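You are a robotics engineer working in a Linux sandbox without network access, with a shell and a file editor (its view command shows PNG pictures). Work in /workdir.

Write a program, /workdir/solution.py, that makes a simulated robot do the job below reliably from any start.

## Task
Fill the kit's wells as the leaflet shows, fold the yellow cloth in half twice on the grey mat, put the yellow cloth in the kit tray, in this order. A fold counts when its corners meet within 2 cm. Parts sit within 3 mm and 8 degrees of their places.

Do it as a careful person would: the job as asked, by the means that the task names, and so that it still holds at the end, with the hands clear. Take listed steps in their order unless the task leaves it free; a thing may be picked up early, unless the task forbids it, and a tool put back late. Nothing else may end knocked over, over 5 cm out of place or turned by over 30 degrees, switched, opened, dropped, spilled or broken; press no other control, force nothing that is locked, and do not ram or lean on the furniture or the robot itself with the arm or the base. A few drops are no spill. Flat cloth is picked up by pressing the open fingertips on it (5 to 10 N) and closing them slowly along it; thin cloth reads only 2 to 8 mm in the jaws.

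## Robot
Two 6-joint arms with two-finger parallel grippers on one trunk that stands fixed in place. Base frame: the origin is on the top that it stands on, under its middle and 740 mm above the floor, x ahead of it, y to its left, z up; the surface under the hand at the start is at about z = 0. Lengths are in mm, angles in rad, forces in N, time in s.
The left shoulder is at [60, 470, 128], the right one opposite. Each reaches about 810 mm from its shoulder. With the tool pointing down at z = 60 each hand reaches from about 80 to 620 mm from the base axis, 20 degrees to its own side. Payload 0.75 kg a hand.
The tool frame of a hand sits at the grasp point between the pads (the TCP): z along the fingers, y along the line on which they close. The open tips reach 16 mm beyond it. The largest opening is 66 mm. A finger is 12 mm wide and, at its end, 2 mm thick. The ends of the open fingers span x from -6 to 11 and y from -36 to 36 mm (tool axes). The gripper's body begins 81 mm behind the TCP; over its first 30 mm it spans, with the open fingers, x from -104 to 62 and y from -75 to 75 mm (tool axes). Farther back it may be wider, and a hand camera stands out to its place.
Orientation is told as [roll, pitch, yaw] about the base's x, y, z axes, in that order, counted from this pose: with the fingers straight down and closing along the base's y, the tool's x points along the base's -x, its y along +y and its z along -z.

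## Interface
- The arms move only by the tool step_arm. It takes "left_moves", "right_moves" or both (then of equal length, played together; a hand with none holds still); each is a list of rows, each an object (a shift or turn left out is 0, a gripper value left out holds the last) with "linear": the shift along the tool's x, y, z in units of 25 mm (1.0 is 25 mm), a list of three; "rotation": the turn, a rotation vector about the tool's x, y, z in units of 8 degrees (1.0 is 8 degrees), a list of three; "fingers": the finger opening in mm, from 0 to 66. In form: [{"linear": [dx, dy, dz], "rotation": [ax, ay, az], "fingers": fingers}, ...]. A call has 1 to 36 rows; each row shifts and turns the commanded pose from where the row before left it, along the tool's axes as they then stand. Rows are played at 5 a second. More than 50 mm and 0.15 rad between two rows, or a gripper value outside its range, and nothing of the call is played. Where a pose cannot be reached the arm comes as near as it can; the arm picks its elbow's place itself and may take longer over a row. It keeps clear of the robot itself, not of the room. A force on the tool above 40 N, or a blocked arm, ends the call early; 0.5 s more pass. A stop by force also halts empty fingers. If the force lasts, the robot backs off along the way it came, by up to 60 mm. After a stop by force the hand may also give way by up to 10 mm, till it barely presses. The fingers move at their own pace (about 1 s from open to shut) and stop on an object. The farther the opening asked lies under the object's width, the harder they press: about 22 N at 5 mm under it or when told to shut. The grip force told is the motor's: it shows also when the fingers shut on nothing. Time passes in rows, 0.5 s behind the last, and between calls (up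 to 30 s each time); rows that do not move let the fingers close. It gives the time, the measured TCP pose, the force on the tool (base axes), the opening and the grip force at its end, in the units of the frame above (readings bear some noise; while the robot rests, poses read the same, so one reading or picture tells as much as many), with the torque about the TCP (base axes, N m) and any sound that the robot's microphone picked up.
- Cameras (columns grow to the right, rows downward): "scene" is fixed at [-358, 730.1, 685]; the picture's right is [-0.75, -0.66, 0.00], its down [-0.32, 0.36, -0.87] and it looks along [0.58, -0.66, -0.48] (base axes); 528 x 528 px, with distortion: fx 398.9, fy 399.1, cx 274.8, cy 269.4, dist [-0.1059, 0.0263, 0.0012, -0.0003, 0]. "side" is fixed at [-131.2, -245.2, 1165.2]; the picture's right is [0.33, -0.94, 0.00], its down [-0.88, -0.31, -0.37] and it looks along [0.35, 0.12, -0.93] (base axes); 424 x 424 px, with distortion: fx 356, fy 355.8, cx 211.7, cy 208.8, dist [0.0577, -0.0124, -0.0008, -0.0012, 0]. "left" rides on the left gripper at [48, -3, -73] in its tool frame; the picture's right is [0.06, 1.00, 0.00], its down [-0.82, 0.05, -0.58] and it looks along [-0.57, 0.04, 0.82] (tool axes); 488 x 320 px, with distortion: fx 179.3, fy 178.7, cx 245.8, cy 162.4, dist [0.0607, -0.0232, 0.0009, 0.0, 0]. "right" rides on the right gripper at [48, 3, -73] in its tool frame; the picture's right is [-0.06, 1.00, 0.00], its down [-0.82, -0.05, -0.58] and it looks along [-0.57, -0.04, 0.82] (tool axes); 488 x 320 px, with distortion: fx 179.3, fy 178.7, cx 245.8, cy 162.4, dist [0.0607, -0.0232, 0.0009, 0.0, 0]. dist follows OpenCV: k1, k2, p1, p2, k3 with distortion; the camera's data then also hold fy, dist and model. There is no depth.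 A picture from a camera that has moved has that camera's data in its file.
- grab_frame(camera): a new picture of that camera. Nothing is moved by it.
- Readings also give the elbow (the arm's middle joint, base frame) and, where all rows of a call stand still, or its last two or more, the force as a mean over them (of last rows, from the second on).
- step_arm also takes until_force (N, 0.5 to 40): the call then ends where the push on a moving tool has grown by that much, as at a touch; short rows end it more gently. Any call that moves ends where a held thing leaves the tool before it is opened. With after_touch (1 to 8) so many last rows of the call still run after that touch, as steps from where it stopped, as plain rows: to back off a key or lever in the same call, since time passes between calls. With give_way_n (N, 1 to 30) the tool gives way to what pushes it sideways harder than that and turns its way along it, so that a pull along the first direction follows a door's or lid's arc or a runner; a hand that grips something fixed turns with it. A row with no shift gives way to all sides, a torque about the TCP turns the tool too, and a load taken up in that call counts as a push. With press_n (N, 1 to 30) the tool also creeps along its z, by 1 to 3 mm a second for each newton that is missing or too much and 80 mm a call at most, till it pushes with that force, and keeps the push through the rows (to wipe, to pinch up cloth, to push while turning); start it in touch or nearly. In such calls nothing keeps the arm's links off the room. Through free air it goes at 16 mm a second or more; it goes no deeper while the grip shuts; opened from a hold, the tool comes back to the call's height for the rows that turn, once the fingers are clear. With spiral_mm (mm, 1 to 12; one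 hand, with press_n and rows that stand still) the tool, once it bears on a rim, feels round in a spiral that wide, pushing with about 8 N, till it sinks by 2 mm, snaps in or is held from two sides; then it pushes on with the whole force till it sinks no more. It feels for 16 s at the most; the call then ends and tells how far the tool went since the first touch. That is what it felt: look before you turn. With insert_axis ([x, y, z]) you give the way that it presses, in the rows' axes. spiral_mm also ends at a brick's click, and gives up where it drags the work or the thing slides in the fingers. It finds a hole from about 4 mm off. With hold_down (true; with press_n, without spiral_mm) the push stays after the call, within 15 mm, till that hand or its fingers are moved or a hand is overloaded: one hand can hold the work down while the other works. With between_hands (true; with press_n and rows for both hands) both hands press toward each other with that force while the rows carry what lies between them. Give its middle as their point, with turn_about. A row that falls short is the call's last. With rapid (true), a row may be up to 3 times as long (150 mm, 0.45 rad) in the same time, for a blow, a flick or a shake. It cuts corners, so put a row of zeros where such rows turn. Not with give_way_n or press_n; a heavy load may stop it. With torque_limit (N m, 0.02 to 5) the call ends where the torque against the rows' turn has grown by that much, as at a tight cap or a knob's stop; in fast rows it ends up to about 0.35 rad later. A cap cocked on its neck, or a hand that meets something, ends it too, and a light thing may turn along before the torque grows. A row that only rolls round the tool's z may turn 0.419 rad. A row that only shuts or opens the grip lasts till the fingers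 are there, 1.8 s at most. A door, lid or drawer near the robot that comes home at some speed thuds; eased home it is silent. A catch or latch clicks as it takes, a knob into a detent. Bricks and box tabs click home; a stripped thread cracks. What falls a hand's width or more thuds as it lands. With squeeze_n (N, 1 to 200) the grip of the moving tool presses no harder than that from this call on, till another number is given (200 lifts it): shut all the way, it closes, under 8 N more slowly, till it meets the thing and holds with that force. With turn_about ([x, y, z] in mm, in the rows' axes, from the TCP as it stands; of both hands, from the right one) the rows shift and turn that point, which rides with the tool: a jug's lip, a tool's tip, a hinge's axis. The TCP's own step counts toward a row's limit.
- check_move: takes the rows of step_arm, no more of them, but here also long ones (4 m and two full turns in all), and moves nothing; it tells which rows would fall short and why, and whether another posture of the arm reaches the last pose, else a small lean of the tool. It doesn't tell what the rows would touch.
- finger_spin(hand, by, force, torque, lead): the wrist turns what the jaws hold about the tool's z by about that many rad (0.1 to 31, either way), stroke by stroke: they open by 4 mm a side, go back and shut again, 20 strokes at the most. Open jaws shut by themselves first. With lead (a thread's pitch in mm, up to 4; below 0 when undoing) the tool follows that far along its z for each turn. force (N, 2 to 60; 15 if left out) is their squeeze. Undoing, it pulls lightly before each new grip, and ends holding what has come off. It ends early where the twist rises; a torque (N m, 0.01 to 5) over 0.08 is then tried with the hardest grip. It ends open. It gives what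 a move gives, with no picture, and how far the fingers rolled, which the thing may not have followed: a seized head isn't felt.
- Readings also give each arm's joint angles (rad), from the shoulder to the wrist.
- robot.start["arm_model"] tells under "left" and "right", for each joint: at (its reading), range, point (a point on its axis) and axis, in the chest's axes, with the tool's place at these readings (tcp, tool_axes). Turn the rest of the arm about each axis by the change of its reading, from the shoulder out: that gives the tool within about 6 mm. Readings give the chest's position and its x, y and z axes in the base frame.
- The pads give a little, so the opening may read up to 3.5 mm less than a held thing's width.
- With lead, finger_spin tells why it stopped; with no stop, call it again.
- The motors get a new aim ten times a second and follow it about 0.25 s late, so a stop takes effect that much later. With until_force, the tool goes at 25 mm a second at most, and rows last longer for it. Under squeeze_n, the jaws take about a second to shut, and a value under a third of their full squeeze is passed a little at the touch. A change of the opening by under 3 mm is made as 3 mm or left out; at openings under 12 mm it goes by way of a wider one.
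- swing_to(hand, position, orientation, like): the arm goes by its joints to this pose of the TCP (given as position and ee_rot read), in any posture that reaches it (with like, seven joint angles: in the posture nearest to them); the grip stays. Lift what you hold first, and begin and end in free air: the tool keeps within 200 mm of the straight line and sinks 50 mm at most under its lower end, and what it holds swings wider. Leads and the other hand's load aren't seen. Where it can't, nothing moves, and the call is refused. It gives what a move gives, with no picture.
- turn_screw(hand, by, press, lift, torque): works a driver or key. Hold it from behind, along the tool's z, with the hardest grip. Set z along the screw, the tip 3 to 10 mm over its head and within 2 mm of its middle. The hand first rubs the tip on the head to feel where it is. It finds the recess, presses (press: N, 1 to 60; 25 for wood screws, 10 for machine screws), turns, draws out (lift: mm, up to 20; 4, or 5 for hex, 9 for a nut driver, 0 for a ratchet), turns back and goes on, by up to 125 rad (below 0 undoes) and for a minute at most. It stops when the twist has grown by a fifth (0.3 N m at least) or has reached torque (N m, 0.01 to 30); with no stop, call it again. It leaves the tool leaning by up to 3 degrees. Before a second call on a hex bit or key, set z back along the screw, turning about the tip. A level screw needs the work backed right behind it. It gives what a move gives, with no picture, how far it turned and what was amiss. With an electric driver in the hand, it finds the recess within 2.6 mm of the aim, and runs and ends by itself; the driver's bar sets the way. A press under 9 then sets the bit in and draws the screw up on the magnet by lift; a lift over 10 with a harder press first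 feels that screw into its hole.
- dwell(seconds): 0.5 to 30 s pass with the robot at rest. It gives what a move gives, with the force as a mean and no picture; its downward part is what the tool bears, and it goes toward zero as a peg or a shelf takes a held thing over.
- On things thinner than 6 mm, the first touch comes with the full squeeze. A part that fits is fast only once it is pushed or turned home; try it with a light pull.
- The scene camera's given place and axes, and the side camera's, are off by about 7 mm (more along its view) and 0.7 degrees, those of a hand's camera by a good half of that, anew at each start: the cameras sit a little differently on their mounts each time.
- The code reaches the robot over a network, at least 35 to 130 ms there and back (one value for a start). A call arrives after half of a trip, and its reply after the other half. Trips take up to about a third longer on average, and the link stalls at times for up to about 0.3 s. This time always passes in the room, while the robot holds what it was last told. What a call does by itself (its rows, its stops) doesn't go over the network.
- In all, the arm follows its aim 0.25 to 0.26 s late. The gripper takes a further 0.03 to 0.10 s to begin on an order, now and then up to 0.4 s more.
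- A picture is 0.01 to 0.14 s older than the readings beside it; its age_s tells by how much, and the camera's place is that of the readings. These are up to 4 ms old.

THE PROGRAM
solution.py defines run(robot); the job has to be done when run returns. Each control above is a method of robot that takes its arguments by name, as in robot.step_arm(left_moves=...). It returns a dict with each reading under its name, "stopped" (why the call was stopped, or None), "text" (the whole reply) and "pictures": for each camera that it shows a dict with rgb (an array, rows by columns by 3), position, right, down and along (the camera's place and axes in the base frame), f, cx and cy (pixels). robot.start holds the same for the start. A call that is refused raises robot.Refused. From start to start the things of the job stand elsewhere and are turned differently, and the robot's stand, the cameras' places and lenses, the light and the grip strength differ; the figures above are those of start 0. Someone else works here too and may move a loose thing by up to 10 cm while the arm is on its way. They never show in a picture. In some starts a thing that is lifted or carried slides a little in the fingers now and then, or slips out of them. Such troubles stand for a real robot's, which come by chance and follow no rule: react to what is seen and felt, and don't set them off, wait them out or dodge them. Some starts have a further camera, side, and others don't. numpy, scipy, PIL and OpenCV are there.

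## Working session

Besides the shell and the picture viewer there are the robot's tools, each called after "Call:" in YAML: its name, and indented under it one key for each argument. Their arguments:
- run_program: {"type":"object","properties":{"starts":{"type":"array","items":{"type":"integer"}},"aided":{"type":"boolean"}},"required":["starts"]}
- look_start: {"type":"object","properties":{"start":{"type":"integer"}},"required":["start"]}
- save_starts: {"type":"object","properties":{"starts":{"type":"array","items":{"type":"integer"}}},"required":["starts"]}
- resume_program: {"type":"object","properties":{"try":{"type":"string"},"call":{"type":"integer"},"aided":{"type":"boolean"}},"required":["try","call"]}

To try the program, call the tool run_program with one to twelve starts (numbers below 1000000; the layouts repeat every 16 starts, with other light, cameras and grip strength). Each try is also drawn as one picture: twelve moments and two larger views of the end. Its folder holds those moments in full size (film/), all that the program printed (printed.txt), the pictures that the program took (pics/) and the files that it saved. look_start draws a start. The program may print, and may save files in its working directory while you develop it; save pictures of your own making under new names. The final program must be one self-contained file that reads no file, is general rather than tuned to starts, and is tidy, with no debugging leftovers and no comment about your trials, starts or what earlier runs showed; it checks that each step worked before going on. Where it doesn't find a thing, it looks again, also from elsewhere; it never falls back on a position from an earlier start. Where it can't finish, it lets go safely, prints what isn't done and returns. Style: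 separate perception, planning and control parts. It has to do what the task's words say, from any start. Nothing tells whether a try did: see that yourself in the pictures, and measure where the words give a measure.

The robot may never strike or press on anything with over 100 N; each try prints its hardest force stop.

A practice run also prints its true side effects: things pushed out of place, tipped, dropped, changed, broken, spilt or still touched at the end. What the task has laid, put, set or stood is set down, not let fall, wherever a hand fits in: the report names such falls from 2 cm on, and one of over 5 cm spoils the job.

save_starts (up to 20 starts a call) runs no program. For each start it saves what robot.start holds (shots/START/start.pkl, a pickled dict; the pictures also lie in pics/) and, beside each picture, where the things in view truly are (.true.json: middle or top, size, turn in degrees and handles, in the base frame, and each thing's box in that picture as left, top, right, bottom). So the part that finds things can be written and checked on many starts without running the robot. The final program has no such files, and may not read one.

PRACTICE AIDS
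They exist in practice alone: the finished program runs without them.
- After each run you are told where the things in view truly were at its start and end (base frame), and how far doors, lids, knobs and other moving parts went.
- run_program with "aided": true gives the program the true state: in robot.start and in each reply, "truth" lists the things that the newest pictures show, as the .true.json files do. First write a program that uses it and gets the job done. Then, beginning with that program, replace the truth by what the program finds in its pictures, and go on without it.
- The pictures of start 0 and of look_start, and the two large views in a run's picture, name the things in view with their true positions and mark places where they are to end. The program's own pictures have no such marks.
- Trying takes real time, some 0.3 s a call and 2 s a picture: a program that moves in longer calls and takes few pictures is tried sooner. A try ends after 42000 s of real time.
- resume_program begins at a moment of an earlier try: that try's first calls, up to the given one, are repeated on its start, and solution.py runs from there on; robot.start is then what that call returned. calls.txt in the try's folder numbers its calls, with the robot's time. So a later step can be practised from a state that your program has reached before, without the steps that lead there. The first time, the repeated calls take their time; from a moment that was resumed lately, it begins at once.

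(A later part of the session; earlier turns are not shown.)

```bash
cd /workdir && cat src/80_job.py src/82_kit.py src/40_find_parts.py src/20_parts.py
```

```text
# ======================================================================================
# The job: getting to know the table
# ======================================================================================

# Poses from which the hands look the table over, high above all on it: x, y, z, yaw and pitch in degrees.
SURVEY = [{"left": (270, 300, 300, -30, 10), "right": (230, -270, 300, 0, 15)},
          {"left": (340, 330, 240, 10, 20), "right": (330, -400, 250, -10, 20)},
          {"left": (290, 260, 190, -50, -10), "right": (330, -330, 200, 55, 10)},
          {"left": (240, 230, 260, -90, 5), "right": (230, -290, 165, 90, 5)},
          {"left": (250, 240, 170, -150, 10), "right": (250, -170, 165, 115, 15)},
          {"left": (290, 200, 190, -115, -15), "right": (270, -100, 230, 60, 10)},
          {"left": (280, 70, 170, -95, -10), "right": (230, -230, 165, 30, 15)},
          {"left": (170, 70, 200, -60, -5), "right": (190, -300, 190, -15, -15)}]


def look_over(driver, rise):
    """Takes both hands through the survey's poses, raised by rise; gives their views and sets their cameras' mounts by them."""
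    for name, arm in driver.arms.items():
        arm.errors = np.zeros_like(arm.errors)
        driver.synchronise(name)
    driver.move({name: Pose(at_height(hand.pose.p - 30 * X, max(hand.pose.p[2], 280)), hand.pose.R) for name, hand in driver.hands.items()},
                gaps=dict.fromkeys(driver.hands, FULL_GAP))
    views, mounts = [], {name: [] for name in driver.hands}
    for stop in SURVEY:
        driver.move({name: tool_pose(spot[:3] + rise * Z, spot[3] * DEG, spot[4] * DEG) for name, spot in stop.items()}, rest=1)
        for name in stop:
            views.append(driver.look(name))
            mounts[name].append(driver.hands[name].read.inverse() * views[-1].read_pose)
    for name, arm in driver.arms.items():
        arm.mount = Pose(np.mean([m.p for m in mounts[name]], 0), Rotation.from_matrix([m.R for m in mounts[name]]).mean().as_matrix())
    for view in views:
        arm = driver.arms[view.hand]
        view.joints = arm.read_joints(view.read_pose * arm.mount.inverse())
    return views


def survey(driver):
    """Finds the things on the table and calibrates the arms on them; gives the scene and a rough outline of the cloth."""
    for rise in (0, 25, 50):
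        views = look_over(driver, rise)
        scene = calibrate(driver.arms, views)
        if scene:
            found = {part: search_part(views, part, scene) for part in PARTS}
            LOG("parts", [pose and pose.p for pose in found.values()])
            scene.parts = {part: pose for part, pose in found.items() if pose}
            return scene, Outline(views, scene, scene.mat.p, 500, 4)
    raise Unfinished("the mat and the tray can't be made out")


# ======================================================================================
# The job: filling the wells
# ======================================================================================

class Kit(Worker):
    """Puts the parts into their wells with the right hand."""

    def __init__(self, driver, scene):
        super().__init__(driver, scene, "right")

    def fill(self):
        self.driver.move({"left": PARKS["left"]})
        for part in PARTS:
            if part not in self.scene.parts:
                self.find(part, [])
        for part in PARTS:
            self.put_in(part)
        self.travel(PARKS["right"], FULL_GAP)

    def put_in(self, part):
        for _ in range(7):
            grasp, seat = plan_transfer(self.hand.arm, self.scene, part)
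            hold = self.pick(part, grasp)
            if hold:
                origin, grasp = self.scene.parts[part], self.hand.goal
                try:
                    self.insert(part, hold, self.scene.tray.inverse() * seat)
                    self.scene.seated.append(part)
                    return
                except Hindered as reason:
                    LOG("HINDERED", part.name, reason, self.hand.gap)
                    if self.hand.holds:
                        self.put_back(part, grasp)
                        self.scene.parts[part] = origin
            self.find(part, [at_height(self.scene.parts.pop(part).p, 0)])
        raise Unfinished(f"the {part.name} doesn't go into its well")

    def find(self, part, likely):
        """Looks for a part at the likely spots, then all over the table."""
        self.load = np.zeros((0, 3))
        self.move(Pose(at_height(self.hand.goal.p, max(self.hand.goal.p[2], 140)), self.hand.goal.R), speed=120)
        views = []
        for spots in filter(len, (likely, SEARCH_SPOTS[:2], SEARCH_SPOTS[2:])):
            views += self.look_round(spots, FULL_GAP)
            pose = search_part(views, part, self.scene)
            LOG("again", part.name, pose and pose.p)
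            if pose:
                self.scene.parts[part] = pose
                return self.check_tray()
        raise Unfinished(f"the {part.name} isn't found standing anywhere")

    def check_tray(self):
        """Looks whether the tray is where it was, and else finds it anew."""
        self.travel(PARKS["right"], FULL_GAP)
        views, known = [self.driver.look("right")], self.scene.tray
        tray = fit_tray([without_parts(views[0], self.scene)], known)
        if tray and norm(tray.p - known.p) < 4:
            return
        self.driver.swing(self.scene, "left", PARKS["left"], FULL_GAP)
        for spots in ([known.p], SEARCH_SPOTS[:3], SEARCH_SPOTS[3:]):
            views += self.look_round(spots, FULL_GAP)
            guess = find_tray(views)
            tray = fit_tray(sorted(views, key=lambda view: norm(view.pose.p - guess.p))[:3], guess, spread=15)
            if tray:
                self.scene.set_tray(tray)
                return self.travel(PARKS["right"], FULL_GAP)
        raise Unfinished("the tray can't be found")

    def aim_at(self, part, grasp):
        """Looks at the part, and gives the grasp moved to where it stands; None if it is gone."""
        pose = fit_resting_part([self.driver.look("right")], part, self.scene.parts[part])
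        if pose is None:
            return None
        shift, self.scene.parts[part] = pose.p - self.scene.parts[part].p, pose
        LOG("aim", part.name, shift)
        return grasp.shifted(shift)

    def pick(self, part, grasp):
        """Grasps a standing part; gives its pose in the tool frame, or None."""
        self.travel(grasp.shifted((part.height - part.grip_height + 20) * Z), open_gap(part))
        grasp = self.aim_at(part, grasp)
        if grasp is None:
            return None
        self.driver.settle({"right": grasp.shifted((self.hand.goal.p[2] - grasp.p[2]) * Z)}, tolerance=2.5)
        if self.move(grasp, speed=70):
            return None
        grasp = self.aim_at(part, grasp)
        if grasp is None:
            return None
        self.driver.settle({"right": grasp}, tolerance=1.1)
        hold = self.hand.pose.inverse() * Pose(self.scene.parts[part].p, rotation(grasp.facing * Z))
        self.driver.grip({"right": 0})
        LOG("gripped", self.hand.gap, hold(part.grip_height * Z))
        if abs(self.hand.gap + 3 - 2 * part.radius_at(part.grip_height)) > 9:
            self.driver.grip({"right": open_gap(part)})
            return None
        return hold.shifted(-hold(part.grip_height * Z)[1] * Y)

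    def put_back(self, part, grasp):
        """Stands the held part where it was taken, feeling for the table since it may have slid in the fingers."""
        slide = (part.height - part.grip_height) * Z
        if norm((self.hand.goal.p - grasp.p)[:2]) > 25:
            self.load = np.r_[self.load, self.load - slide @ grasp.R]
            self.travel(grasp.shifted(slide), without=[part])
        for _ in range(2):
            self.move(grasp, speed=22, until_force=6)
        self.driver.grip({"right": open_gap(part)})

    def insert(self, part, hold, seat):
        """Carries the held part to its seat, given in the tray's frame, and lets go there."""
        scene, hand = self.scene, self.hand
        above = seat.shifted((FOAM_TOP + 13 - TRAY_FLOOR) * Z)
        lookout = above.shifted(-66 * X * (part.mark == "black"))
        self.load = hold(part.rings(np.linspace(0, part.height, 6)))
        route = lowest_route(hand.arm, scene, hand.goal.shifted(8 * Z), scene.tray * above * hold.inverse(),
                             np.r_[hand_points(hand.gap), self.load], 10, [part])
        stopped = self.move(route[0], speed=60) or self.move(route[1:] + [scene.tray * lookout * hold.inverse()], speed=130)
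        for _ in range(8):
            scene.parts[part] = hand.pose * hold
            if stopped not in (None, OUT_OF_REACH) or not hand.holds:
                raise Hindered("the part has slipped or met something")
            hold = self.line_up(part, hold, above)
            self.lower(scene.tray * seat * hold.inverse())
            foot = (scene.tray * seat).inverse()((hand.pose * hold).p)
            LOG("down", foot, hand.force, hand.gap)
            if foot[2] < 11:
                return self.release(part, scene.tray * seat)
            stopped = self.move([scene.tray * pose * hold.inverse() for pose in (above, lookout)], speed=40)
        raise Hindered("the part jams")

    def line_up(self, part, hold, above):
        """Measures the held part and the tray, and sets the part's foot over its well; gives how it is held."""
        view = self.driver.look("right")
        seen = fit_held_part(view, part, self.hand.pose, hold)
        if seen is None:
            raise Hindered("the part isn't seen in the fingers")
        LOG("held", seen.p - hold.p, rotation_vector(seen.R @ hold.R.T) / DEG, self.hand.gap)
        self.scene.parts[part] = self.hand.pose * seen
        tray = fit_tray([without_parts(view, self.scene)], self.scene.tray)
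        if tray is None:
            raise Hindered("the tray isn't where it was")
        self.scene.set_tray(tray)
        goal = tray * above * seen.inverse()
        if norm(goal.p - self.hand.pose.p) > 4:
            self.move(goal, speed=70)
        self.driver.settle({"right": goal}, seen.p, 1.2, 2)
        LOG("lined", self.hand.pose(seen.p) - goal(seen.p))
        return seen

    def lower(self, seated):
        """Lowers the held part into its well, in steps that are each aimed anew till it is at the rim."""
        rim = FOAM_TOP - TRAY_FLOOR
        for height in (rim + 8, rim + 4):
            self.hand.accept()
            self.move(seated.shifted(height * Z), speed=20)
        self.hand.accept()
        self.move([seated.shifted((rim + 1) * Z), seated.shifted(-6 * Z)], speed=22, until_force=5)

    def release(self, part, seat):
        """Lets go of a part in its well, and looks whether it stands there."""
        self.driver.grip({"right": release_gap(part)})
        self.load = np.zeros((0, 3))
        self.scene.parts[part] = seat
        self.move(self.hand.goal.shifted((part.height - part.grip_height + 22) * Z), speed=100)
        if not (is_seen_at([self.driver.look("right")], part, seat) or is_seen_at(self.look_round([at_height(seat.p, 0)], FULL_GAP), part, seat)):
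            raise Hindered("the part isn't seen in its well")


# ======================================================================================
# Perception: the kit's parts
# ======================================================================================

def part_edges(part, eye):
    """The outline and the rims of a part that show from a point in its frame."""
    heights, radii = np.r_[0, part.heights, part.height], np.r_[0, part.radii, 0]
    colours = ["foot"] + [ring[2] for ring in part.profile[1:]] + ["top"]
    normals = unit(np.c_[np.diff(heights), -np.diff(radii)])
    facing, distance, edges = bearing(eye), max(norm(eye[:2]), 1e-6), []
    needed = radii[:-1] * normals[:, 0] + (heights[:-1] - eye[2]) * normals[:, 1]
    angles = (np.arange(24) + 0.5) * np.pi / 12
    in_front = distance * normals[:, :1] * np.cos(angles) > needed[:, None]
    for band in range(1, len(normals)):
        z, radius, (out, up) = heights[band], radii[band], normals[band]
        marked = radius > 8 and colours[band - 1] != colours[band]
        ring = Edge.circle(z * Z, radius, facing + angles[(in_front[band - 1] != in_front[band]) | (marked & in_front[band])])
        middle = normals[band - 1] + normals[band]
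        edges.append(Edge(ring.points, ring.along, middle[0] * ring.outward + middle[1] * Z))
        length = heights[band + 1] - z
        if length > 7 and abs(needed[band]) < distance * out:
            for side in heading(facing + np.array([1, -1]) * np.arccos(needed[band] / (distance * out))):
                foot, head = radius * side + z * Z, radii[band + 1] * side + heights[band + 1] * Z
                edges.append(Edge.line(foot + 2 * unit(head - foot), head - 2 * unit(head - foot), out * side + up * Z, int(1 + length / 5)))
    edge = Edge.joined(edges)
    shown = part.is_clear(edge.points, eye, np.arange(1.0, 110, 2), -0.3)
    return Edge(edge.points[shown], edge.along[shown], edge.outward[shown])


def part_sighter(part):
    return lambda view, camera, reach: sight(view, camera, part_edges(part, camera.p), view.rgb, reach, 14)


def part_template(part, eye):
    """The coloured spots of a part that show from a point in its frame, and spots just beside them."""
    heights = np.arange(3, part.height - 2, 4)
    top = np.r_[[part.height * Z], part.rings([part.height], 8, -0.4 * part.radii[-1])]
    template = []
    for colour in sorted({ring[2] for ring in part.profile} & set(COLOURS)):
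        own = [z for z in heights if part.colour_at(z) == colour]
        on = np.r_[part.rings(own), top[:len(top) * (part.colour_at(part.height) == colour)]]
        beside = np.r_[part.rings(own[::2], 16, 4), part.rings([max(own) + 2], 16, 4)]
        template += [(colour, on[part.is_clear(on, eye, np.arange(4.0, 110, 3), 1.2)]),
                     ("not " + colour, beside[part.is_clear(beside, eye, np.arange(-110.0, 110, 3), 2)])]
    return template


def part_likeness(views, part, poses):
    """For each of some poses close together, how well the views agree with it; about 1 for each view that does."""
    origins, turns = np.array([pose.p for pose in poses]), np.array([pose.R.T for pose in poses])
    total = 0
    for view in views:
        template = [entry for entry in part_template(part, poses[len(poses) // 2].inverse()(view.pose.p)) if len(entry[1])]
        for colour, points in template:
            weight = 1 if colour.endswith(part.mark) else 0.3
            total = total + weight * (0.35 if colour.startswith("not") else 0.65) / len(points) * likeness(
                view, [(colour, points)], lambda points: points @ turns + origins[:, None])
    return total


def shows_colours(views, part, pose, above=0.0):
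    """The share of the part's coloured spots in sight above a height that have their colour, and the count of those in sight."""
    agree = []
    for view in views:
        for colour, points in part_template(part, pose.inverse()(view.pose.p))[::2]:
            values, seen = view.lookup(view.colour(colour), view.project(pose(points)))
            agree.extend(values[seen & (pose(points)[:, 2] > above)] > 0)
    return np.sum(agree) / max(len(agree), 1), len(agree)


def is_seen_at(views, part, seat):
    """Whether the views show the part standing out of its well."""
    share, count = shows_colours(views, part, seat, FOAM_TOP)
    LOG("seen", part.name, round(share, 2), count)
    return count >= 5 and share > 0.5


def fit_part(views, part, place, spread, axes):
    """The pose place(x) of a part by its edges, from x = 0 or from where on a grid its colours fit; None if not there."""
    options = grid(*axes)
    scores = part_likeness(views, part, [place(x) for x in options]) - 0.01 * norm(options / spread)
    fits = []
    for start, weight in ((0, 1.15), (options[scores.argmax()], 1)):
        pose, agreeing = track(views, part_sighter(part), lambda x: place(start + x), spread, (5, 3, 2))
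        share, count = shows_colours(views, part, pose)
        if agreeing >= 15 and count >= 5 and share > 0.55:
            fits.append((weight * agreeing * share, pose))
    return max(fits, key=lambda fit: fit[0])[1] if fits else None


def fit_resting_part(views, part, pose, reach=12):
    shifts = np.arange(-reach, reach + 1, 2.0)
    return fit_part(views, part, on_table(pose), [6, 6, 0.01], (shifts, shifts, [0]))


def fit_held_part(view, part, tool, hold):
    """The pose of a part in the tool frame; it may have slid in the fingers or swung about them."""
    def place(x):
        return tool * Pose(PAD).nudged(np.r_[x, 0]) * Pose(-PAD) * hold

    view = copy.copy(view)
    view.hide_fingers(tool.inverse() * view.pose, 2, PAD[0])
    pose = fit_part([view], part, place, [1.5, 1, 2, 0.02, 0.05],
                    (np.arange(-6, 7, 2), [-1.5, 0, 1.5], np.arange(-6, 19, 3), [0], np.arange(-18, 19, 3) * DEG))
    return pose and tool.inverse() * pose


def without_parts(view, scene):
    """Marks the parts as hiding what lies behind them in a view, and gives the view."""
    for part, pose in scene.parts.items():
        view.hide(pose(part.rings(part.heights)))
    return view


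def search_part(views, part, scene):
    """Looks for a standing part all over the table and in the tray's bay; None if it isn't found."""
    heights = [z for z in np.arange(part.height - 1, 8, -6) if part.colour_at(z) == part.mark][:5]
    template = [(part.mark, np.r_[np.outer(heights, Z), part.rings(heights[:1], 4, -0.5 * part.radius_at(heights[0]))]),
                ("not " + part.mark, part.rings(heights[-1:], 6, 16))]
    places = grid(np.arange(20, 640, 6), np.arange(-620, 400, 6), [0])
    places = places[room_for(scene, places[:, None] + 6 * Z, without=PARTS) > 5]
    scores = likeness_on_table(views, template, places)
    for _ in range(4):
        best = places[scores.argmax()]
        guess = Pose(at_height(best, scene.floor_at(best)))
        near = sorted((view for view in views if shows_colours([view], part, guess)[1] >= 5), key=lambda view: norm(view.pose.p - guess.p))
        pose = near and fit_resting_part(near[:5], part, guess, reach=8)
        if pose:
            return pose
        scores[norm(places - best) < 30] = -np.inf
    return None


@dataclass(eq=False)
class Part:
    """A round part of the kit and its well.

    The profile runs from the foot up: height, radius, and the colour of the band below that height.
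    The mark is the colour by which the part is found.
    """
    name: str
    well_y: float
    well_radius: float
    grip_height: float
    mark: str
    profile: list

    def __post_init__(self):
        self.heights, self.radii = np.array([ring[:2] for ring in self.profile], float).T
        self.height, self.radius = self.heights[-1], self.radii.max()
        self.well = Pose([WELLS_X, self.well_y, TRAY_FLOOR])

    def radius_at(self, z):
        return np.interp(z, self.heights, self.radii, left=0, right=0)

    def colour_at(self, z):
        return self.profile[np.clip(np.searchsorted(self.heights, z), 1, len(self.profile) - 1)][2]

    def rings(self, heights, spokes=12, beyond=0.0):
        """Points round the part at these heights, on its surface or so far beyond it."""
        z, angle = grid(heights, np.arange(spokes) * 2 * np.pi / spokes).T
        return (self.radius_at(z)[:, None] + beyond) * heading(angle) + z[:, None] * Z

    def is_clear(self, points, eye, reaches, room):
        """Whether the line from each point toward the eye stays that much outside the part at these reaches."""
        line = points[:, None] + unit(eye - points)[:, None] * reaches[:, None]
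        inside = (line[..., 2] > 0) & (line[..., 2] < self.height)
        return ~(inside & (norm(line[..., :2]) < self.radius_at(line[..., 2]) + room)).any(1)


# In the order of the leaflet's steps.
PARTS = [
    Part("swab tube", -57.6, 13.73, 62, "purple",
         [(0, 12.1, "pale"), (1, 13.1, "pale"), (71.7, 13.1, "pale"), (83.5, 13.1, "purple")]),
    Part("air blower", -9.6, 19.85, 38, "black",
         [(0, 16.1, "black"), (3.5, 17, "black"), (7.5, 17.9, "black"), (12.3, 18.7, "black"), (18, 19.1, "black"),
          (23.6, 19.2, "black"), (29.3, 18.8, "black"), (35, 18, "black"), (40.7, 16.6, "black"), (45.4, 15, "black"),
          (50.2, 12.7, "black"), (54, 10.1, "black"), (57.8, 6.1, "black"), (65.5, 6.1, "steel"), (69.5, 3, "steel"),
          (97.3, 1.5, "steel")]),
    Part("dust brush", -99.4, 11.16, 41, "red",
         [(0, 9, "red"), (1, 10, "red"), (37.6, 10, "red"), (50.4, 9.5, "steel"), (69, 11.7, "black")]),
    Part("spray bottle", 98.6, 17.28, 52, "green",
         [(0, 15.6, "pale"), (1, 16.6, "pale"), (65.3, 16.6, "pale"), (76.7, 10.5, "pale"), (99.5, 10.5, "green")]),
    Part("putty jar", 45.4, 22.95, 37, "orange",
         [(0, 21, "rust"), (1, 22, "rust"), (8.6, 22, "rust"), (30, 22, "pale"), (44.7, 22, "orange")]),
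]
```

```bash
cd /workdir && cat src/50_paths.py && sed -n 1,222p src/30_views.py
```

```text
# ======================================================================================
# Planning: paths
# ======================================================================================

def between(arm, start, end):
    """A function that gives the poses on the straight way from start (0) to end (1), and the turn on it.

    The tool spins about its own axis the way round that the wrist allows.
    """
    swing = np.cross(start.R[:, 2], end.R[:, 2])
    swing = unit(swing) * np.arctan2(norm(swing), start.R[:, 2] @ end.R[:, 2])
    spin = rotation_vector((rotation(swing) @ start.R).T @ end.R)[2]
    first, last = arm.joints(start), arm.joints(end)
    allowed = (last[5] - first[5]) - (last[0] - first[0])
    spin += 2 * np.pi * np.round((allowed - spin) / (2 * np.pi))

    def pose(share):
        return Pose(start.p + share * (end.p - start.p), rotation(share * swing) @ start.R @ rotation(share * spin * Z))
    return pose, np.hypot(norm(swing), spin)


def nearest_on_path(poses, point):
    """The pose on the lines through these poses that lies nearest to a point."""
    options = []
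    for start, end in zip(poses, poses[1:]):
        line = end.p - start.p
        share = np.clip((point - start.p) @ line / max(line @ line, 1e-9), 0, 1)
        options.append(Pose(start.p + share * line, start.R @ rotation(share * rotation_vector(start.R.T @ end.R))))
    return min(options, key=lambda pose: norm(pose.p - point))


def joint_paths(arms, routes, speed):
    """Joint angles for each row of routes that are passed together, leg by leg, easing in and out."""
    count = max(len(route) for route in routes.values())
    routes = {name: route + route[-1:] * (count - len(route)) for name, route in routes.items()}
    legs, rows = [], []
    for index in range(count - 1):
        ways = {name: between(arms[name], *route[index:index + 2]) for name, route in routes.items()}
        length = max(norm(route[index + 1].p - route[index].p) for route in routes.values())
        legs.append({name: way[0] for name, way in ways.items()})
        rows.append(max(length / min(speed / 5, 42), max(way[1] for way in ways.values()) / 0.12, 1e-6))
    ends = np.r_[0, np.cumsum(rows)]
    pace = np.ones(int(np.ceil(ends[-1])) + (ends[-1] > 1))
    pace[[0, -1]] = 0.5
    paths = {name: [] for name in routes}
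    for time in np.cumsum(pace) / pace.sum() * ends[-1]:
        index = min(np.searchsorted(ends, time) - 1, count - 2)
        for name, path in paths.items():
            path.append(arms[name].joints(legs[index][name]((time - ends[index]) / rows[index])))
    return paths


# ======================================================================================
# Planning: keeping clear of things
# ======================================================================================

# The robot's own mast and arm feet: x, y, radius and height.
ROBOT_FOOTPRINTS = [(0, 0, 51, 42), (0, 0, 45, 120), (-18, 0, 38, 600), (60, 470, 108, 18), (60, -470, 108, 18),
                    (60, 470, 80, 200), (60, -470, 80, 200)]


def round_things(scene, points, margin, without):
    """Upright cylinders, as x, y, radius and height, that make up the robot and the parts within a margin of the points."""
    discs = list(ROBOT_FOOTPRINTS)
    for part, pose in scene.parts.items():
        if part not in without:
            lean = norm(pose.R[:2, 2])
            for z in np.linspace(part.height, 0, 9):
                radius = max(part.radius_at(z - 8 * (z > 8)), 5)
                discs.append((*pose(z * Z)[:2], radius, pose(z * Z)[2] + lean * radius))
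    discs = np.array(discs, float)
    outside = np.maximum(points.min(0)[:2] - discs[:, :2], discs[:, :2] - points.max(0)[:2]).max(1)
    return discs[(outside < discs[:, 2] + margin) & (points[:, 2].min() < discs[:, 3] + margin)]


def needed_lift(scene, points, margin, without=()):
    """How far each set of points has to rise to keep a margin from all on the table."""
    flat = points.reshape(-1, 3)
    top = np.full(len(flat), -float(margin))
    if scene.tray not in without:
        on_tray = (abs(scene.tray.inverse()(flat)[:, :2]) < TRAY_RIM[:2] + margin).all(1)
        top[on_tray] = TRAY_RIM[2]
    x, y, _ = abs(scene.leaflet.inverse()(flat)).T - (margin + 4)
    top = np.maximum(top, np.where((y < LEAFLET_HALF[1]) & (x < LEAFLET_HALF[0]), LEAFLET_HEIGHT * (1 - np.maximum(x, 0) / LEAFLET_HALF[0]), -margin))
    for x, y, radius, height in round_things(scene, flat, margin, without):
        near = (flat[:, 0] - x) ** 2 + (flat[:, 1] - y) ** 2 < (radius + margin) ** 2
        top[near] = np.maximum(top[near], height)
    return np.maximum(top + margin - flat[:, 2], 0).reshape(points.shape[:-1]).max(-1)


def room_for(scene, points, without=(), most=16.0):
    """The margin, from 0 to most, that each set of points keeps from all on the table; 0 too if it dips into the table."""
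    flat = points.reshape(-1, 3)
    z = flat[:, 2]
    room = np.where(z < 0, 0, most)
    if scene.tray not in without:
        x, y, _ = local = scene.tray.inverse()(flat).T
        in_bay = np.min([TRAY_INSIDE[0] + x, FOAM_FRONT - x, TRAY_INSIDE[1] - abs(y)], 0) * (z > TRAY_FLOOR)
        room = np.minimum(room, np.maximum((abs(local.T) - TRAY_RIM).max(1), in_bay))
    x, y, _ = abs(scene.leaflet.inverse()(flat)).T - 4
    slope = LEAFLET_HEIGHT / LEAFLET_HALF[0]
    room = np.minimum(room, np.max([y - LEAFLET_HALF[1], z - LEAFLET_HEIGHT, (z - LEAFLET_HEIGHT + slope * x) / np.hypot(1, slope)], 0))
    for x, y, radius, height in round_things(scene, flat, most, without):
        room = np.minimum(room, np.maximum(np.hypot(flat[:, 0] - x, flat[:, 1] - y) - radius, z - height))
    return np.maximum(room, 0).reshape(points.shape[:-1]).min(-1)


def room_beside(other, surfaces, most=16.0):
    """The same for the margin of each of an arm's surfaces from the other arm's, both as they are and as the robot takes them."""
    distances = [cKDTree(other[kind]).query(surfaces[..., kind, :, :], distance_upper_bound=most + 15)[0].min(-1) for kind in (0, 1)]
    return np.clip(np.min(distances, 0) - 14, 0, most)


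def route_over(arm, scene, start, end, body, margin, without=(), via=None):
    """Poses from above start to above end, as low as the points of body, in the tool frame, can pass."""
    way, turn = between(arm, start, end)
    shares = np.linspace(0, 1, 3 + int(max(norm(end.p - start.p), 100 * turn) / 15))
    bend = np.zeros(3) if via is None else via
    poses = [way(share).shifted(np.sin(np.pi * share) * bend) for share in shares]
    lifts = needed_lift(scene, np.array([pose(body) for pose in poses]), margin, without)
    heights = np.array([pose.p[2] for pose in poses]) + lifts
    apart = np.maximum(abs(np.arange(len(poses))[:, None] - np.arange(len(poses))) - 2, 0)
    heights = (heights - 18 * apart).max(1)
    return [Pose(at_height(pose.p, z), pose.R) for pose, z in zip(poses, heights)]


def lowest_route(arm, scene, start, end, body, margin, without=()):
    """Of the straight route and some bent ones within reach, the one that stays lowest."""
    aside = unit(np.cross(end.p - start.p, Z))
    routes = [route_over(arm, scene, start, end, body, margin, without, bend * aside) for bend in (0, 25, -25, 50, -50, 85, -85)]

    def cost(route):
        points = np.array([pose.p for pose in route])
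        beyond_reach = min(arm.margin(arm.joints(pose)) for pose in route) < 0
        return 1e3 * beyond_reach + points[:, 2].max() + points[:, 2].mean() + 0.1 * norm(np.diff(points, axis=0)).sum()
    return min(routes, key=cost)


def swing_rows(arm, postures):
    """Joint angles for each row of a swing that takes the joints evenly from each posture to the next."""
    rows = []
    for start, end in zip(postures, postures[1:]):
        poses = [arm.read_pose(q) for q in np.linspace(start, end, 13)]
        steps = [first.inverse() * second for first, second in zip(poses, poses[1:])]
        count = 12 * max(max(norm(step.p) / 42, norm(rotation_vector(step.R)) / 0.12) for step in steps)
        rows += list(np.linspace(start, end, int(count) + 2)[1:])
    return rows


def free_swing(arm, scene, start, end, body, other):
    """The rows of a swing from one posture to another, by way of higher and drawn-back poses if room needs that."""
    def retreat(q, rise, back, ahead):
        pose = arm.true_pose(q)
        return arm.within_reach(arm.joints(pose.shifted(rise * Z + ahead * X + back * unit((arm.shoulder - pose.p) * [1, 1, 0]))))

    def room(rows):
        surfaces = np.array([arm.surfaces(q, body) for q in rows])
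        return np.min([room_for(scene, surfaces[:, 0]), room_beside(other, surfaces), surfaces[:, 0, :, 2].min(1) - 30], 0).min()

    enough, best = min(room([start, end]), 14) - 1, (-np.inf, None)
    for first, last in sorted(itertools.product([(0, 0, 0), (70, 0, 0), (70, 90, 0), (160, 0, 0), (160, 160, 0), (60, 40, 120)], repeat=2), key=np.sum):
        rows = swing_rows(arm, [start] + [retreat(q, *way) for q, way in ((start, first), (end, last)) if any(way)] + [end])
        best = max(best, (room(rows), rows), key=lambda option: option[0])
        if best[0] >= enough:
            break
    if best[0] < min(enough, 3):
        raise Hindered("there is no clear way for a hand")
    return best[1]


# ======================================================================================
# Planning: grasps
# ======================================================================================

YAWS = np.arange(-180, 180, 15) * DEG


def open_gap(part):
    return min(2 * part.radius_at(part.grip_height) + 20, FULL_GAP)


def release_gap(part):
    return max(2 * part.radius_at(part.grip_height), 2 * part.radii[-1]) + 9


def merits(arm, scene, poses, gap, without):
    """How good each tool pose is, by its room and by the arm's ease there and above it; very low if impossible."""
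    room = room_for(scene, np.array([pose(hand_points(gap)) for pose in poses]), without)
    joints = np.array([arm.joints(pose) for pose in poses])
    ease = np.array([min(arm.margin(q), arm.margin(arm.joints(pose.shifted(70 * Z)))) for q, pose in zip(joints, poses)])
    return room + 12 * np.minimum(ease, 0.35) - 1e3 * ((room < 2) | (ease < 0.03)), joints


def plan_transfer(arm, scene, part):
    """The best tool pose to grasp a standing part with, and the part's pose in its well that goes with it."""
    standing, best = scene.parts[part], (-500, None, None)
    for pitch in np.array([0, -12, 12, -25, -38, -50]) * DEG:
        grasps = [tool_pose(standing(part.grip_height * Z), yaw, pitch) * Pose(-PAD) for yaw in YAWS]
        seats = [scene.tray * part.well * placed(0, 0, yaw) for yaw in YAWS]
        hold = tool_pose(part.grip_height * Z, 0, pitch) * Pose(-PAD)
        picking, from_joints = merits(arm, scene, grasps, open_gap(part), [part])
        placing, to_joints = merits(arm, scene, [seat * hold for seat in seats], release_gap(part), [part, scene.tray])
        merit = picking[:, None] + placing - 2 * abs(from_joints[:, 5:] - to_joints[:, 5]) - 10 * abs(pitch) - 0.5 * abs(to_joints[:, 5])
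        pick, place = np.unravel_index(merit.argmax(), merit.shape)
        if merit[pick, place] > best[0]:
            best = merit[pick, place], grasps[pick], seats[place]
    if best[1] is None:
        raise Unfinished(f"the hand can't get at the {part.name}")
    return best[1:]


# Spots from which views take in all the table that the right hand works on.
SEARCH_SPOTS = np.array([(380, -380, 0), (320, -60, 0), (150, -220, 0), (260, 120, 0), (330, -540, 0), (520, -330, 0)], float)


def lookouts(arm, spot):
    """Two tool poses from which the hand's camera sees a spot of the table from different sides."""
    outward, chosen = bearing(spot - arm.shoulder), []
    for turn in (-35 * DEG, 35 * DEG):
        options = [tool_pose(at_height(spot - back * heading(outward + turn * share), 215), outward + turn * share, pitch * DEG)
                   for back, pitch, share in ((30, 5, 1), (90, -10, 1), (160, -25, 0.6), (260, -35, 0.3))]
        chosen += [pose for pose in options if arm.margin(arm.joints(pose)) > 0.08 and norm((pose.p - arm.shoulder)[:2]) > 200][:1]
    return chosen


# ======================================================================================
# Perception: pictures
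# ======================================================================================

class View:
    """A picture with its lens and the best known pose of its camera."""

    def __init__(self, picture):
        self.rgb = np.asarray(picture["rgb"], np.float32)
        self.focal = np.array([picture["f"], picture.get("fy", picture["f"])], float)
        self.centre = np.array([picture["cx"], picture["cy"]], float)
        self.distortion = np.array(picture.get("dist", np.zeros(5)), float)
        axes = Rotation.from_matrix(np.array([picture["right"], picture["down"], picture["along"]]).T)
        self.pose = self.read_pose = Pose(picture["position"], axes.as_matrix())
        self.hidden = np.zeros(self.rgb.shape[:2], np.uint8)
        self.hand = self.joints = self.gap = None
        self._colours = {}

    def project(self, points, pose=None):
        """Pixels of points; those behind the camera land far outside the picture."""
        local = (pose or self.pose).inverse()(points)
        depth = np.maximum(local[..., 2], 1e-3)
        x, y = local[..., 0] / depth, local[..., 1] / depth
        k1, k2, p1, p2, k3 = self.distortion
        bx, by = np.clip(x, -2, 2), np.clip(y, -2, 2)
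        r2 = np.minimum(x * x + y * y, 3.2)
        gain = 1 + r2 * (k1 + r2 * (k2 + r2 * k3))
        return self.centre + self.focal * np.stack([x * gain + 2 * p1 * bx * by + p2 * (r2 + 2 * bx * bx),
                                                    y * gain + p1 * (r2 + 2 * by * by) + 2 * p2 * bx * by], -1)

    def rays(self, pixels):
        scaled = (np.asarray(pixels, float).reshape(-1, 1, 2) - self.centre) / self.focal
        flat = cv2.undistortPoints(scaled, np.eye(3), self.distortion)[:, 0]
        return unit(np.c_[flat, np.ones(len(flat))] @ self.pose.R.T)

    def hide(self, points, pose=None, border=3):
        """Marks the outline of a convex thing as hiding what lies behind it."""
        pixels = np.clip(self.project(points, pose), -3000, 3000).astype(np.int32)
        hull = cv2.convexHull(pixels)
        cv2.fillConvexPoly(self.hidden, hull, 1)
        cv2.polylines(self.hidden, [hull], True, 1, 2 * border)

    def hide_small(self, points, radius):
        """Marks balls of this radius round the points as hiding what lies behind them."""
        depths = self.pose.inverse()(points)[:, 2]
        for pixel, depth in zip(self.project(points[depths > 30]), depths[depths > 30]):
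            cv2.circle(self.hidden, tuple(np.clip(pixel, -999, 999).astype(int).tolist()), int(self.focal[0] * radius / depth) + 1, 1, -1)

    def hide_fingers(self, mount, border=3, least_x=-np.inf):
        """Starts the hidden area anew with the hand's fingers, as far as they lie beyond least_x."""
        self.hidden = np.zeros_like(self.hidden)
        for side, piece in itertools.product((1, -1), np.maximum(FINGER_PIECES, [least_x, -np.inf, -np.inf])):
            self.hide((piece + self.gap / 2 * Y) * [1, side, 1], mount, border)

    def lookup(self, image, pixels):
        """The image's values at these pixels, and whether each is in the picture and not hidden."""
        height, width = self.hidden.shape
        u, v = np.rint(np.clip(pixels[..., 0], 0, width - 1)).astype(int), np.rint(np.clip(pixels[..., 1], 0, height - 1)).astype(int)
        seen = (u > 0) & (u < width - 1) & (v > 0) & (v < height - 1) & (self.hidden[v, u] == 0)
        return image[v, u], seen

    @property
    def balanced(self):
        """The picture with its colour cast and brightness taken out, the grey mat being 1."""
        if "balanced" not in self._colours:
            colours, seen = self.lookup(self.rgb, self.project(grid(range(0, 440, 15), range(-500, 380, 15), [0])))
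            grey = seen & (np.ptp(colours, axis=1) < 0.25 * colours.max(1)) & (colours.mean(1) > 70)
            samples = colours[grey & (colours.max(1) < 248)], colours[grey]
            mat = next((np.median(sample, 0) for sample in samples if len(sample) > 20), np.array([135, 135, 145]))
            self._colours["balanced"] = (self.rgb / mat).astype(np.float32)
        return self._colours["balanced"]

    @property
    def yellowness(self):
        """About 1 on the cloth and 0 on the mat, and in proportion where the two blend."""
        r, g, b = np.moveaxis(self.balanced, -1, 0)
        light = cv2.GaussianBlur((r + g + b) / 3, (0, 0), 1.5) + 0.1
        return cv2.GaussianBlur((g - b - 2 * np.maximum(r - g - 0.35 * light, 0) - 2 * np.maximum(g - r - 0.1 * light, 0)) / light, (0, 0), 0.5)

    def colour(self, name):
        """A map from -1 to 1 of how much each pixel is of the named colour; "not blue" and such work too."""
        if name.startswith("not "):
            return -self.colour(name[4:])
        if name not in self._colours:
            r, g, b = np.moveaxis(cv2.GaussianBlur(self.balanced, (0, 0), 0.7), -1, 0)
            light = (r + g + b) / 3
            tests = COLOURS[name](r / (light + 0.1), g / (light + 0.1), b / (light + 0.1), light)
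            self._colours[name] = np.clip(np.min(tests, 0) / 0.08, -1, 1).astype(np.float32)
        return self._colours[name]


# Each colour is a list of tests that must be positive, on the shares of r, g and b and on the lightness.
COLOURS = {
    "blue": lambda r, g, b, light: [b - r - 0.33, g - r - 0.08, b - g, light - 0.3],
    "wood": lambda r, g, b, light: [r - b - 0.22, 0.7 - (r - b), light - 0.75],
    "mat": lambda r, g, b, light: [0.16 - abs(r - b), 0.16 - abs(g - b), light - 0.62, 1.28 - light],
    "white": lambda r, g, b, light: [0.3 - abs(r - b), light - 1.28],
    "dark": lambda r, g, b, light: [0.3 - abs(r - b), 0.58 - light],
    "black": lambda r, g, b, light: [0.3 - abs(r - b), 0.3 * (0.45 - light)],
    "yellow": lambda r, g, b, light: [g - b - 0.45, 0.42 - (r - g), r - g + 0.1],
    "orange": lambda r, g, b, light: [r - g - 0.42, g - b - 0.12],
    "red": lambda r, g, b, light: [r - g - 0.35, 0.15 - abs(g - b)],
    "green": lambda r, g, b, light: [g - r - 0.25, g - b - 0.05],
    "purple": lambda r, g, b, light: [b - g - 0.28, r - g - 0.05],
}


def likeness(view, template, place):
    """How well a view agrees with a template, a list of (colour, points), for each of many places.

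    place maps the template's points to an array of places by points by 3.
    """
    total = 0
    for colour, points in template:
        values, seen = view.lookup(view.colour(colour), view.project(place(points)))
        total = total + (values * seen).sum(-1)
    return total


def likeness_on_table(views, template, places):
    """The same summed over views, for places given as rows of x, y and yaw."""
    forward = heading(places[:, 2])[:, None]
    left, origin = np.cross(Z, forward), (places * [1, 1, 0])[:, None]
    spread = {id(p): origin + p[:, :1] * forward + p[:, 1:2] * left + p[:, 2:] * Z for _, p in template}
    return sum(likeness(view, template, lambda points: spread[id(points)]) for view in views)


def search_table(views, template, xs, ys, yaws, tries=1):
    """The best place of a template: on a grid, then on a finer grid round each of the best few."""
    places, results = grid(xs, ys, yaws), []
    steps = np.array([axis[1] - axis[0] for axis in (xs, ys, yaws)])
    coarse = likeness_on_table(views, template, places)
    for _ in range(tries):
        best = places[coarse.argmax()]
        coarse[(abs(places - best) < 1.5 * steps).all(1)] = -np.inf
        near = best + steps * grid(*[np.linspace(-1, 1, 9)] * 3)
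        scores = likeness_on_table(views, template, near)
        results.append((scores.max(), near[scores >= scores.max() - 0.02 * abs(scores.max())].mean(0)))
    return placed(*max(results, key=lambda result: result[0])[1])


@dataclass
class Edge:
    """Points on an edge of a thing, each with the edge's direction and a direction out of the thing."""
    points: np.ndarray
    along: np.ndarray
    outward: np.ndarray

    @staticmethod
    def line(start, end, outward, count):
        points = np.linspace(start, end, count)
        return Edge(points, np.tile(unit(points[-1] - points[0]), (count, 1)), np.tile(outward, (count, 1)))

    @staticmethod
    def circle(centre, radius, angles):
        outward = heading(angles)
        return Edge(centre + radius * outward, np.cross(Z, outward), outward)

    @staticmethod
    def joined(edges):
        return Edge(*(np.concatenate([getattr(e, name) for e in edges]) for name in ("points", "along", "outward")))


@dataclass
class Sighting:
    """Where a view shows the points of an edge; only the offset across the edge is known."""
    points: np.ndarray
    pixels: np.ndarray
    across: np.ndarray

    def misses(self, view, camera):
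        """Offsets in pixels, were the camera at this pose in the edge's own frame."""
        return ((view.project(self.points, camera) - self.pixels) * self.across).sum(1)

    @staticmethod
    def joined(sightings):
        return Sighting(*(np.concatenate([getattr(s, name) for s in sightings]) for name in ("points", "pixels", "across")))


def sight(view, camera, edge, image, reach, least_step, use_hidden=False):
    """Finds, within reach pixels of each point of an edge, where the image falls most steeply outward.

    In an image with several channels any change of colour counts.
    """
    pixels = view.project(edge.points, camera)
    seen = view.lookup(view.hidden, pixels)[1] | use_hidden
    edge, pixels = Edge(edge.points[seen], edge.along[seen], edge.outward[seen]), pixels[seen]
    along = unit(view.project(edge.points + 0.1 * edge.along, camera) - pixels)
    across = along[:, ::-1] * [-1, 1]
    across *= np.sign(((view.project(edge.points + 0.1 * edge.outward, camera) - pixels) * across).sum(1))[:, None]
    offsets = np.arange(-reach - 0.75, reach + 0.76, 0.25)
    spots = (pixels[:, None, None] + offsets[:, None, None] * across[:, None, None]
             + np.array([-1, 0, 1])[:, None] * along[:, None, None])
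    profile = np.stack([map_coordinates(channel, [spots[..., 1], spots[..., 0]], order=1, mode="nearest").mean(2)
                        for channel in np.moveaxis(np.atleast_3d(image), -1, 0)], -1)
    step, offsets = profile[:, :-6] - profile[:, 6:], offsets[3:-3]
    step = step[..., 0] if image.ndim == 2 else norm(step)
    peak, height = step.argmax(1), step.max(1)
    weight = np.maximum(step - height[:, None] / 2, 0) * (abs(offsets - offsets[peak, None]) < 1.6) + 1e-9
    found = pixels + across * (weight @ offsets / weight.sum(1))[:, None]
    good = (height > least_step) & (peak > 0) & (peak < len(offsets) - 1) & (view.lookup(view.hidden, found)[1] | use_hidden)
    return Sighting(edge.points[good], found[good], across[good])


def track(views, sighter, place, spread, reaches):
    """Fits a thing's pose, place(unknowns), to its edges; gives it and the count of edge points that agree."""
    def misses(x):
        frame = place(x).inverse()
        return np.concatenate([seen.misses(view, frame * view.pose) for view, seen in zip(views, found)])

    x = np.zeros(len(spread))
    for reach in reaches:
        found = [sighter(view, place(x).inverse() * view.pose, reach) for view in views]
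        x = robust_fit(misses, x, 0, np.array(spread, float), reach / 6, rounds=3)
    return place(x), int((abs(misses(x)) < 0.7).sum())


def on_table(pose):
    """The ways in which a thing can move on the table: along x, along y and in yaw."""
    return lambda x: pose.nudged(np.array([x[0], x[1], 0, 0, 0, x[2]]))
```

```bash
cd /workdir && cat exps/040.py | tail -40; cat dev/job.py; cat dev/harness.py; cat dev/an.py; cat dev/peek2.py dev/post.py
```

```text
import sys; sys.path.insert(0,'/workdir/dev')
from job import *
state=dict(forced=0,cycle=START%2)
def choose(r):
    state['cycle']+=1
    P.ARCH_HEIGHTS,P.ARCH_SINK=(({"right":22,"left":13},0),({"right":22,"left":14.5},5))[state['cycle']%2]; r.say('ARCH',P.ARCH_HEIGHTS,P.ARCH_SINK)
def after(r,c,kind):
    if kind=='first fold': choose(r)
    if kind=='peel': state['forced']=max(state['forced'],1)
    wanted='stow' if START%3==0 or state['forced'] else 'smooth'
    if kind==wanted and r.time<(640 if state['forced'] else 1e9) and state['forced']<2 and c.outline.has_folds(2):
        state['forced']+=1; c.spoilt=True; r.say('FORCED')
run=job(820,after)
"""the whole job under the harness: logs the truth beside what the program sees"""
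import os,re
from harness import *
from prog import *
START=int(re.search(r'start(\d+)',os.getcwd()).group(1)) if 'start' in os.getcwd() else 0
def ints(a): return np.round(a).astype(int).tolist()
class TimeUp(BaseException): pass
def apart(r):
    C=r.corners(); return np.sort(norm(C[:,None]-C)[np.triu_indices(4,1)])
def hooks(r,cap=1e9,after=None):
    """after(r,cloth) runs after each look"""
    r.keep.update(looks=[],snaps=[]); survey0=P.survey; make0=P.Cloth.make; r.move=r.made=None
    def survey(d):
        scene,o=survey0(d); tc=r.truth['kit tray']['centre']; r.off=scene.tray*placed(tc[0],tc[1],0).inverse(); r.d=d
        r.keep.update(arms=d.arms,scene=scene,off=r.off); return scene,o
    def make(c,move): r.move=move; make0(c,move); r.made=move
    def which(c):
        dist=norm((r.off(r.corners())-c.tip)[:,:2]); return f'c{dist.argmin()}@{dist.min():.0f} m{c.merit:.2f}'
    def looked(c,n):
        idx=[i for i,x in enumerate(r.calls) if x['name']=='grab_frame'][-n]; C=r.off(r.corners()); t=r.truth['yellow cloth']; s,sk,st=c.outline.shape()
        m=r.made; r.made=None; kind=m.kind if m else 'none'; r.keep['looks'].append((kind,idx,len(r.calls)))
        seen=('| seen',round(c.outline.area/900),ints(s),round(sk/DEG,1),round(st,1),'ok' if c.outline.has_folds(c.folds) else 'not')
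        if kind in ('first fold','second fold','smooth','stow'):
            end,way=(np.mean([s.poses[i](TIP) for s in m.sweeps.values()],0) for i in (-1,-2)); laid=placed(*end[:2],bearing(end-way))
            r.say('RESULT',kind,'pairs',ints(apart(r)),'C',ints(laid.inverse()(C)),t['top_z'],*seen)
        else: r.say('LOOK',kind,n,ints(C),ints(apart(r)),t['lies_open'],t['top_z'],*seen)
        if after: after(r,c,kind)
        if r.time>cap and (c.folds==0 or c.spoilt): raise TimeUp
    def snap(tag):
        m=r.move; sw=m.sweeps
        if not (tag.startswith(('second','tent','clasp','smooth','stow','peel')) or (tag.startswith('spread') and not m.force)): return
        n0=len(r.calls); [r.d.look(n) for n in (min(sw),'scene')]; r.keep['snaps'].append((tag,n0,len(r.calls))); C=r.off(r.corners())
        if m.kind=='second fold':
            a,b=(sw[n].poses[1 if tag.endswith(('tent','down','sunk','pinch')) else -1](TIP) for n in ('left','right')); f=line_across(a,b)[0]
        elif m.kind in ('smooth','stow'):
            p=r.d.hands['right'].pose; f=placed(*p(TIP)[:2],bearing(-sw['right'].side*p.R[:,1]))
        else: f=Pose()
        r.say(tag,ints(f.inverse()(C)),[ints(f.inverse()(r.d.hands[n].pose(TIP))) for n in sorted(sw)],[r.d.hands[n].gap for n in sorted(sw)],r.truth['yellow cloth']['top_z'])
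    P.survey,P.Cloth.make,P.WHICH,P.LOOKED,P.SNAP=survey,make,which,looked,snap
def job(cap=1e9,after=None,before=None):
    def body(r):
        hooks(r,cap,after)
        if before: before(r)
        P.print=lambda *a: (r.say('PRINT',*a),print(*a))
        try: P.run(r)
        except TimeUp: r.say('time up')
    return harnessed(body)
import sys,pickle,time,traceback,shutil
sys.path.insert(0,'/workdir/dev')
import numpy as np
import prog as P
np.set_printoptions(precision=1,suppress=True,linewidth=200)
class Proxy:
    """records every call; keeps the truth; say() writes to log.txt"""
    def __init__(s,robot):
        s._r=robot; s.start=robot.start; s.Refused=robot.Refused; s.calls=[]; s.truth={}; s.t0=time.time(); s.time=0; s.f=open('log.txt','w'); s.keep={}; s.n=0; s.dump=open('log.pkl','wb')
        s._note('start',{},robot.start); shutil.copy('/workdir/dev/prog.py','prog_used.py')
    def _note(s,name,kw,r):
        for t in r.get('truth',[]) or []:
            if 'centre' in t and not(t['name']=='leaflet' and t['centre'][1]>500): s.truth[t['name']]=t
        s.time=r.get('time',s.time); s.last=r
        pickle.dump(dict(name=name,kw=kw,reply=dict(r),truth=dict(s.truth),time=s.time),s.dump); s.calls.append(dict(name=name))
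    def __getattr__(s,name):
        if name.startswith('_'): raise AttributeError(name)
        def call(**kw):
            r=getattr(s._r,name)(**kw); s.n+=1; s._note(name,kw,r)
            if r.get('stopped') and 'until_force' not in kw: s.say('STOP',r['stopped'][:150])
            return r
        return call
    def say(s,*a): print(f'[{s.n} {s.time:.0f}s]',*a,file=s.f,flush=True)
    def corners(s): return np.array(s.truth['yellow cloth']['own_corners'])
    def save(s): pickle.dump(dict(keep=s.keep),s.dump); s.dump.flush(); s.say('real',round(time.time()-s.t0))
def harnessed(body):
    def run(robot):
        r=Proxy(robot); P.LOG=r.say; P.ROBOT=r
        try: body(r)
        except BaseException: r.say(traceback.format_exc()); print(traceback.format_exc().splitlines()[-1][:80])
        finally: r.save()
    return run
import sys,pickle,glob
sys.path.insert(0,'/workdir/dev')
import numpy as np, cv2
from prog import *
import prog as P
np.set_printoptions(precision=1,suppress=True,linewidth=200)
def load(run):
    f=open(glob.glob(f'/workdir/runs/{run}*/log.pkl')[0] if 'start' not in run else f'/workdir/runs/{run}/log.pkl','rb'); L=dict(calls=[])
    while True:
        try: x=pickle.load(f)
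        except (EOFError,pickle.UnpicklingError): break
        L.update(x) if 'keep' in x else L['calls'].append(x)
    if 'first' in L.get('keep',{}): L['calls'][0]=L['keep']['first']
    return L
def sheet(ims,cols,path='/tmp/s.png',scale=1,labels=None):
    ims=[np.clip(i,0,255).astype(np.uint8) for i in ims]
    ims=[np.dstack([i]*3) if i.ndim==2 else i for i in ims]
    if scale!=1: ims=[cv2.resize(i,None,fx=scale,fy=scale,interpolation=cv2.INTER_CUBIC if scale>1 else cv2.INTER_AREA) for i in ims]
    h=max(i.shape[0] for i in ims); w=max(i.shape[1] for i in ims); rows=-(-len(ims)//cols)
    S=np.zeros((rows*h,cols*w,3),np.uint8)
    for k,i in enumerate(ims):
        i=i.copy()
        if labels: cv2.putText(i,str(labels[k]),(3,14),0,0.45,(255,0,255),1)
        S[k//cols*h:k//cols*h+i.shape[0],k%cols*w:k%cols*w+i.shape[1]]=i
    cv2.imwrite(path,S[...,::-1])
def dots(im,px,col=(255,0,0),s=1,r=1):
    for p in np.reshape(px,(-1,2)):
        if abs(p).max()<5000: cv2.circle(im,tuple(int(round(v*16)) for v in ((p+.5)*s-.5)),int(r*16),col,-1,cv2.LINE_AA,4)
def big(v,s): return cv2.resize(np.clip(v.rgb,0,255).astype(np.uint8),None,fx=s,fy=s,interpolation=cv2.INTER_CUBIC)
def grabs(L,cam=None):
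    return [(i,c) for i,c in enumerate(L['calls']) if c['name']=='grab_frame' and (cam is None or c['kw']['camera']==cam)]
def rebuild(L,upto=None):
    """driver + hand views from a log"""
    class R: start=L['calls'][0]['reply']
    d=Driver(R()); views=[]; mounts={'left':[],'right':[]}
    for i,c in enumerate(L['calls'][:upto]):
        if c['name']=='grab_frame':
            cam=c['kw']['camera']; v=View(c['reply']['pictures'][cam]); v.index=i; v.truth=c['truth']
            if cam in d.hands:
                h=d.hands[cam]; v.hand=cam; v.gap=h.gap; mounts[cam].append(h.read.inverse()*v.read_pose); views.append(v)
        elif 'left_position' in c['reply']: d.take(c['reply'])
    for n,a in d.arms.items():
        if mounts[n]: a.mount=Pose(np.mean([m.p for m in mounts[n]],0),Rotation.from_matrix([m.R for m in mounts[n]]).mean().as_matrix())
    for v in views: a=d.arms[v.hand]; v.joints=a.read_joints(v.read_pose*a.mount.inverse())
    return d,views
def calibrated(run):
    """log, scene, all hand views with calibrated poses"""
    L=load(run); d,views=rebuild(L); arms=L['keep']['arms']
    for v in views:
        a=arms[v.hand]; v.joints=a.read_joints(v.read_pose*a.mount.inverse()); v.pose=a.true_pose(v.joints)*a.true_mount(); v.hide_fingers(a.true_mount())
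    return L,L['keep']['scene'],views
import sys,re; sys.path.insert(0,'/workdir/dev')
from an import *
# peek2.py pattern cols RUN...
ims=[];lab=[]
for run in sys.argv[3:]:
    L=load(run); seen=set()
    for tag,a,b in L['keep'].get('snaps',[]):
        if re.search(sys.argv[1],tag) and tag not in seen:
            seen.add(tag)
            for c in L['calls'][a:b]:
                if c['name']=='grab_frame' and c['kw']['camera']=='left':
                    im=np.asarray(c['reply']['pictures']['left']['rgb'])[40:220,125:365].astype(float)
                    ims.append(cv2.resize(np.clip(im*1.15,0,255),None,fx=2,fy=2,interpolation=cv2.INTER_CUBIC)); lab.append(f"{run[9:]} {tag}")
sheet(ims,int(sys.argv[2]),labels=lab)
import sys; sys.path.insert(0,'/workdir/dev')
from orth import *
# post.py index cols half cell runs...: the index-th look of each run, contrast stretched
def one(run,k,half,cell):
    L,sc,vs=calibrated(run); off=L['keep']['off']; tag,a,b=L['keep']['looks'][k]
    t=L['calls'][b-1]['truth']['yellow cloth']; C=off(np.array(t['own_corners'])); mid=(C.min(0)+C.max(0))/4+off(np.array(t['centre']))/2
    im=top([v for v in vs if a<=v.index<b],mid,half,cell).astype(float); y=(im[...,0]+im[...,1])/2-im[...,2]>50
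    lo,hi=np.percentile(im[y][:,1],[1,99.5]); g=np.clip((im[...,1]-lo)/(hi-lo),0,1)*215+40
    im=np.where(y[...,None],g[...,None]*[1,1,.6],im*.35).astype(np.uint8).copy()
    for j,c in enumerate(C):
        p=((mid+half-c)[[1,0]]/cell).astype(int); cv2.circle(im,tuple(p),3,(255,0,0),1); cv2.putText(im,f'{j}:{c[2]:.0f}',tuple(p+[5,5]),0,0.36,(255,40,40),1)
    return im,f"{run[9:]}/{k} {t['lies_open']} t{t['top_z']:.0f}"
if __name__=='__main__':
    r=[one(x.split('/')[0],int(x.split('/')[1]) if '/' in x else int(sys.argv[1]),float(sys.argv[3]),float(sys.argv[4])) for x in sys.argv[5:]]
    sheet([x[0] for x in r],int(sys.argv[2]),labels=[x[1] for x in r])
```

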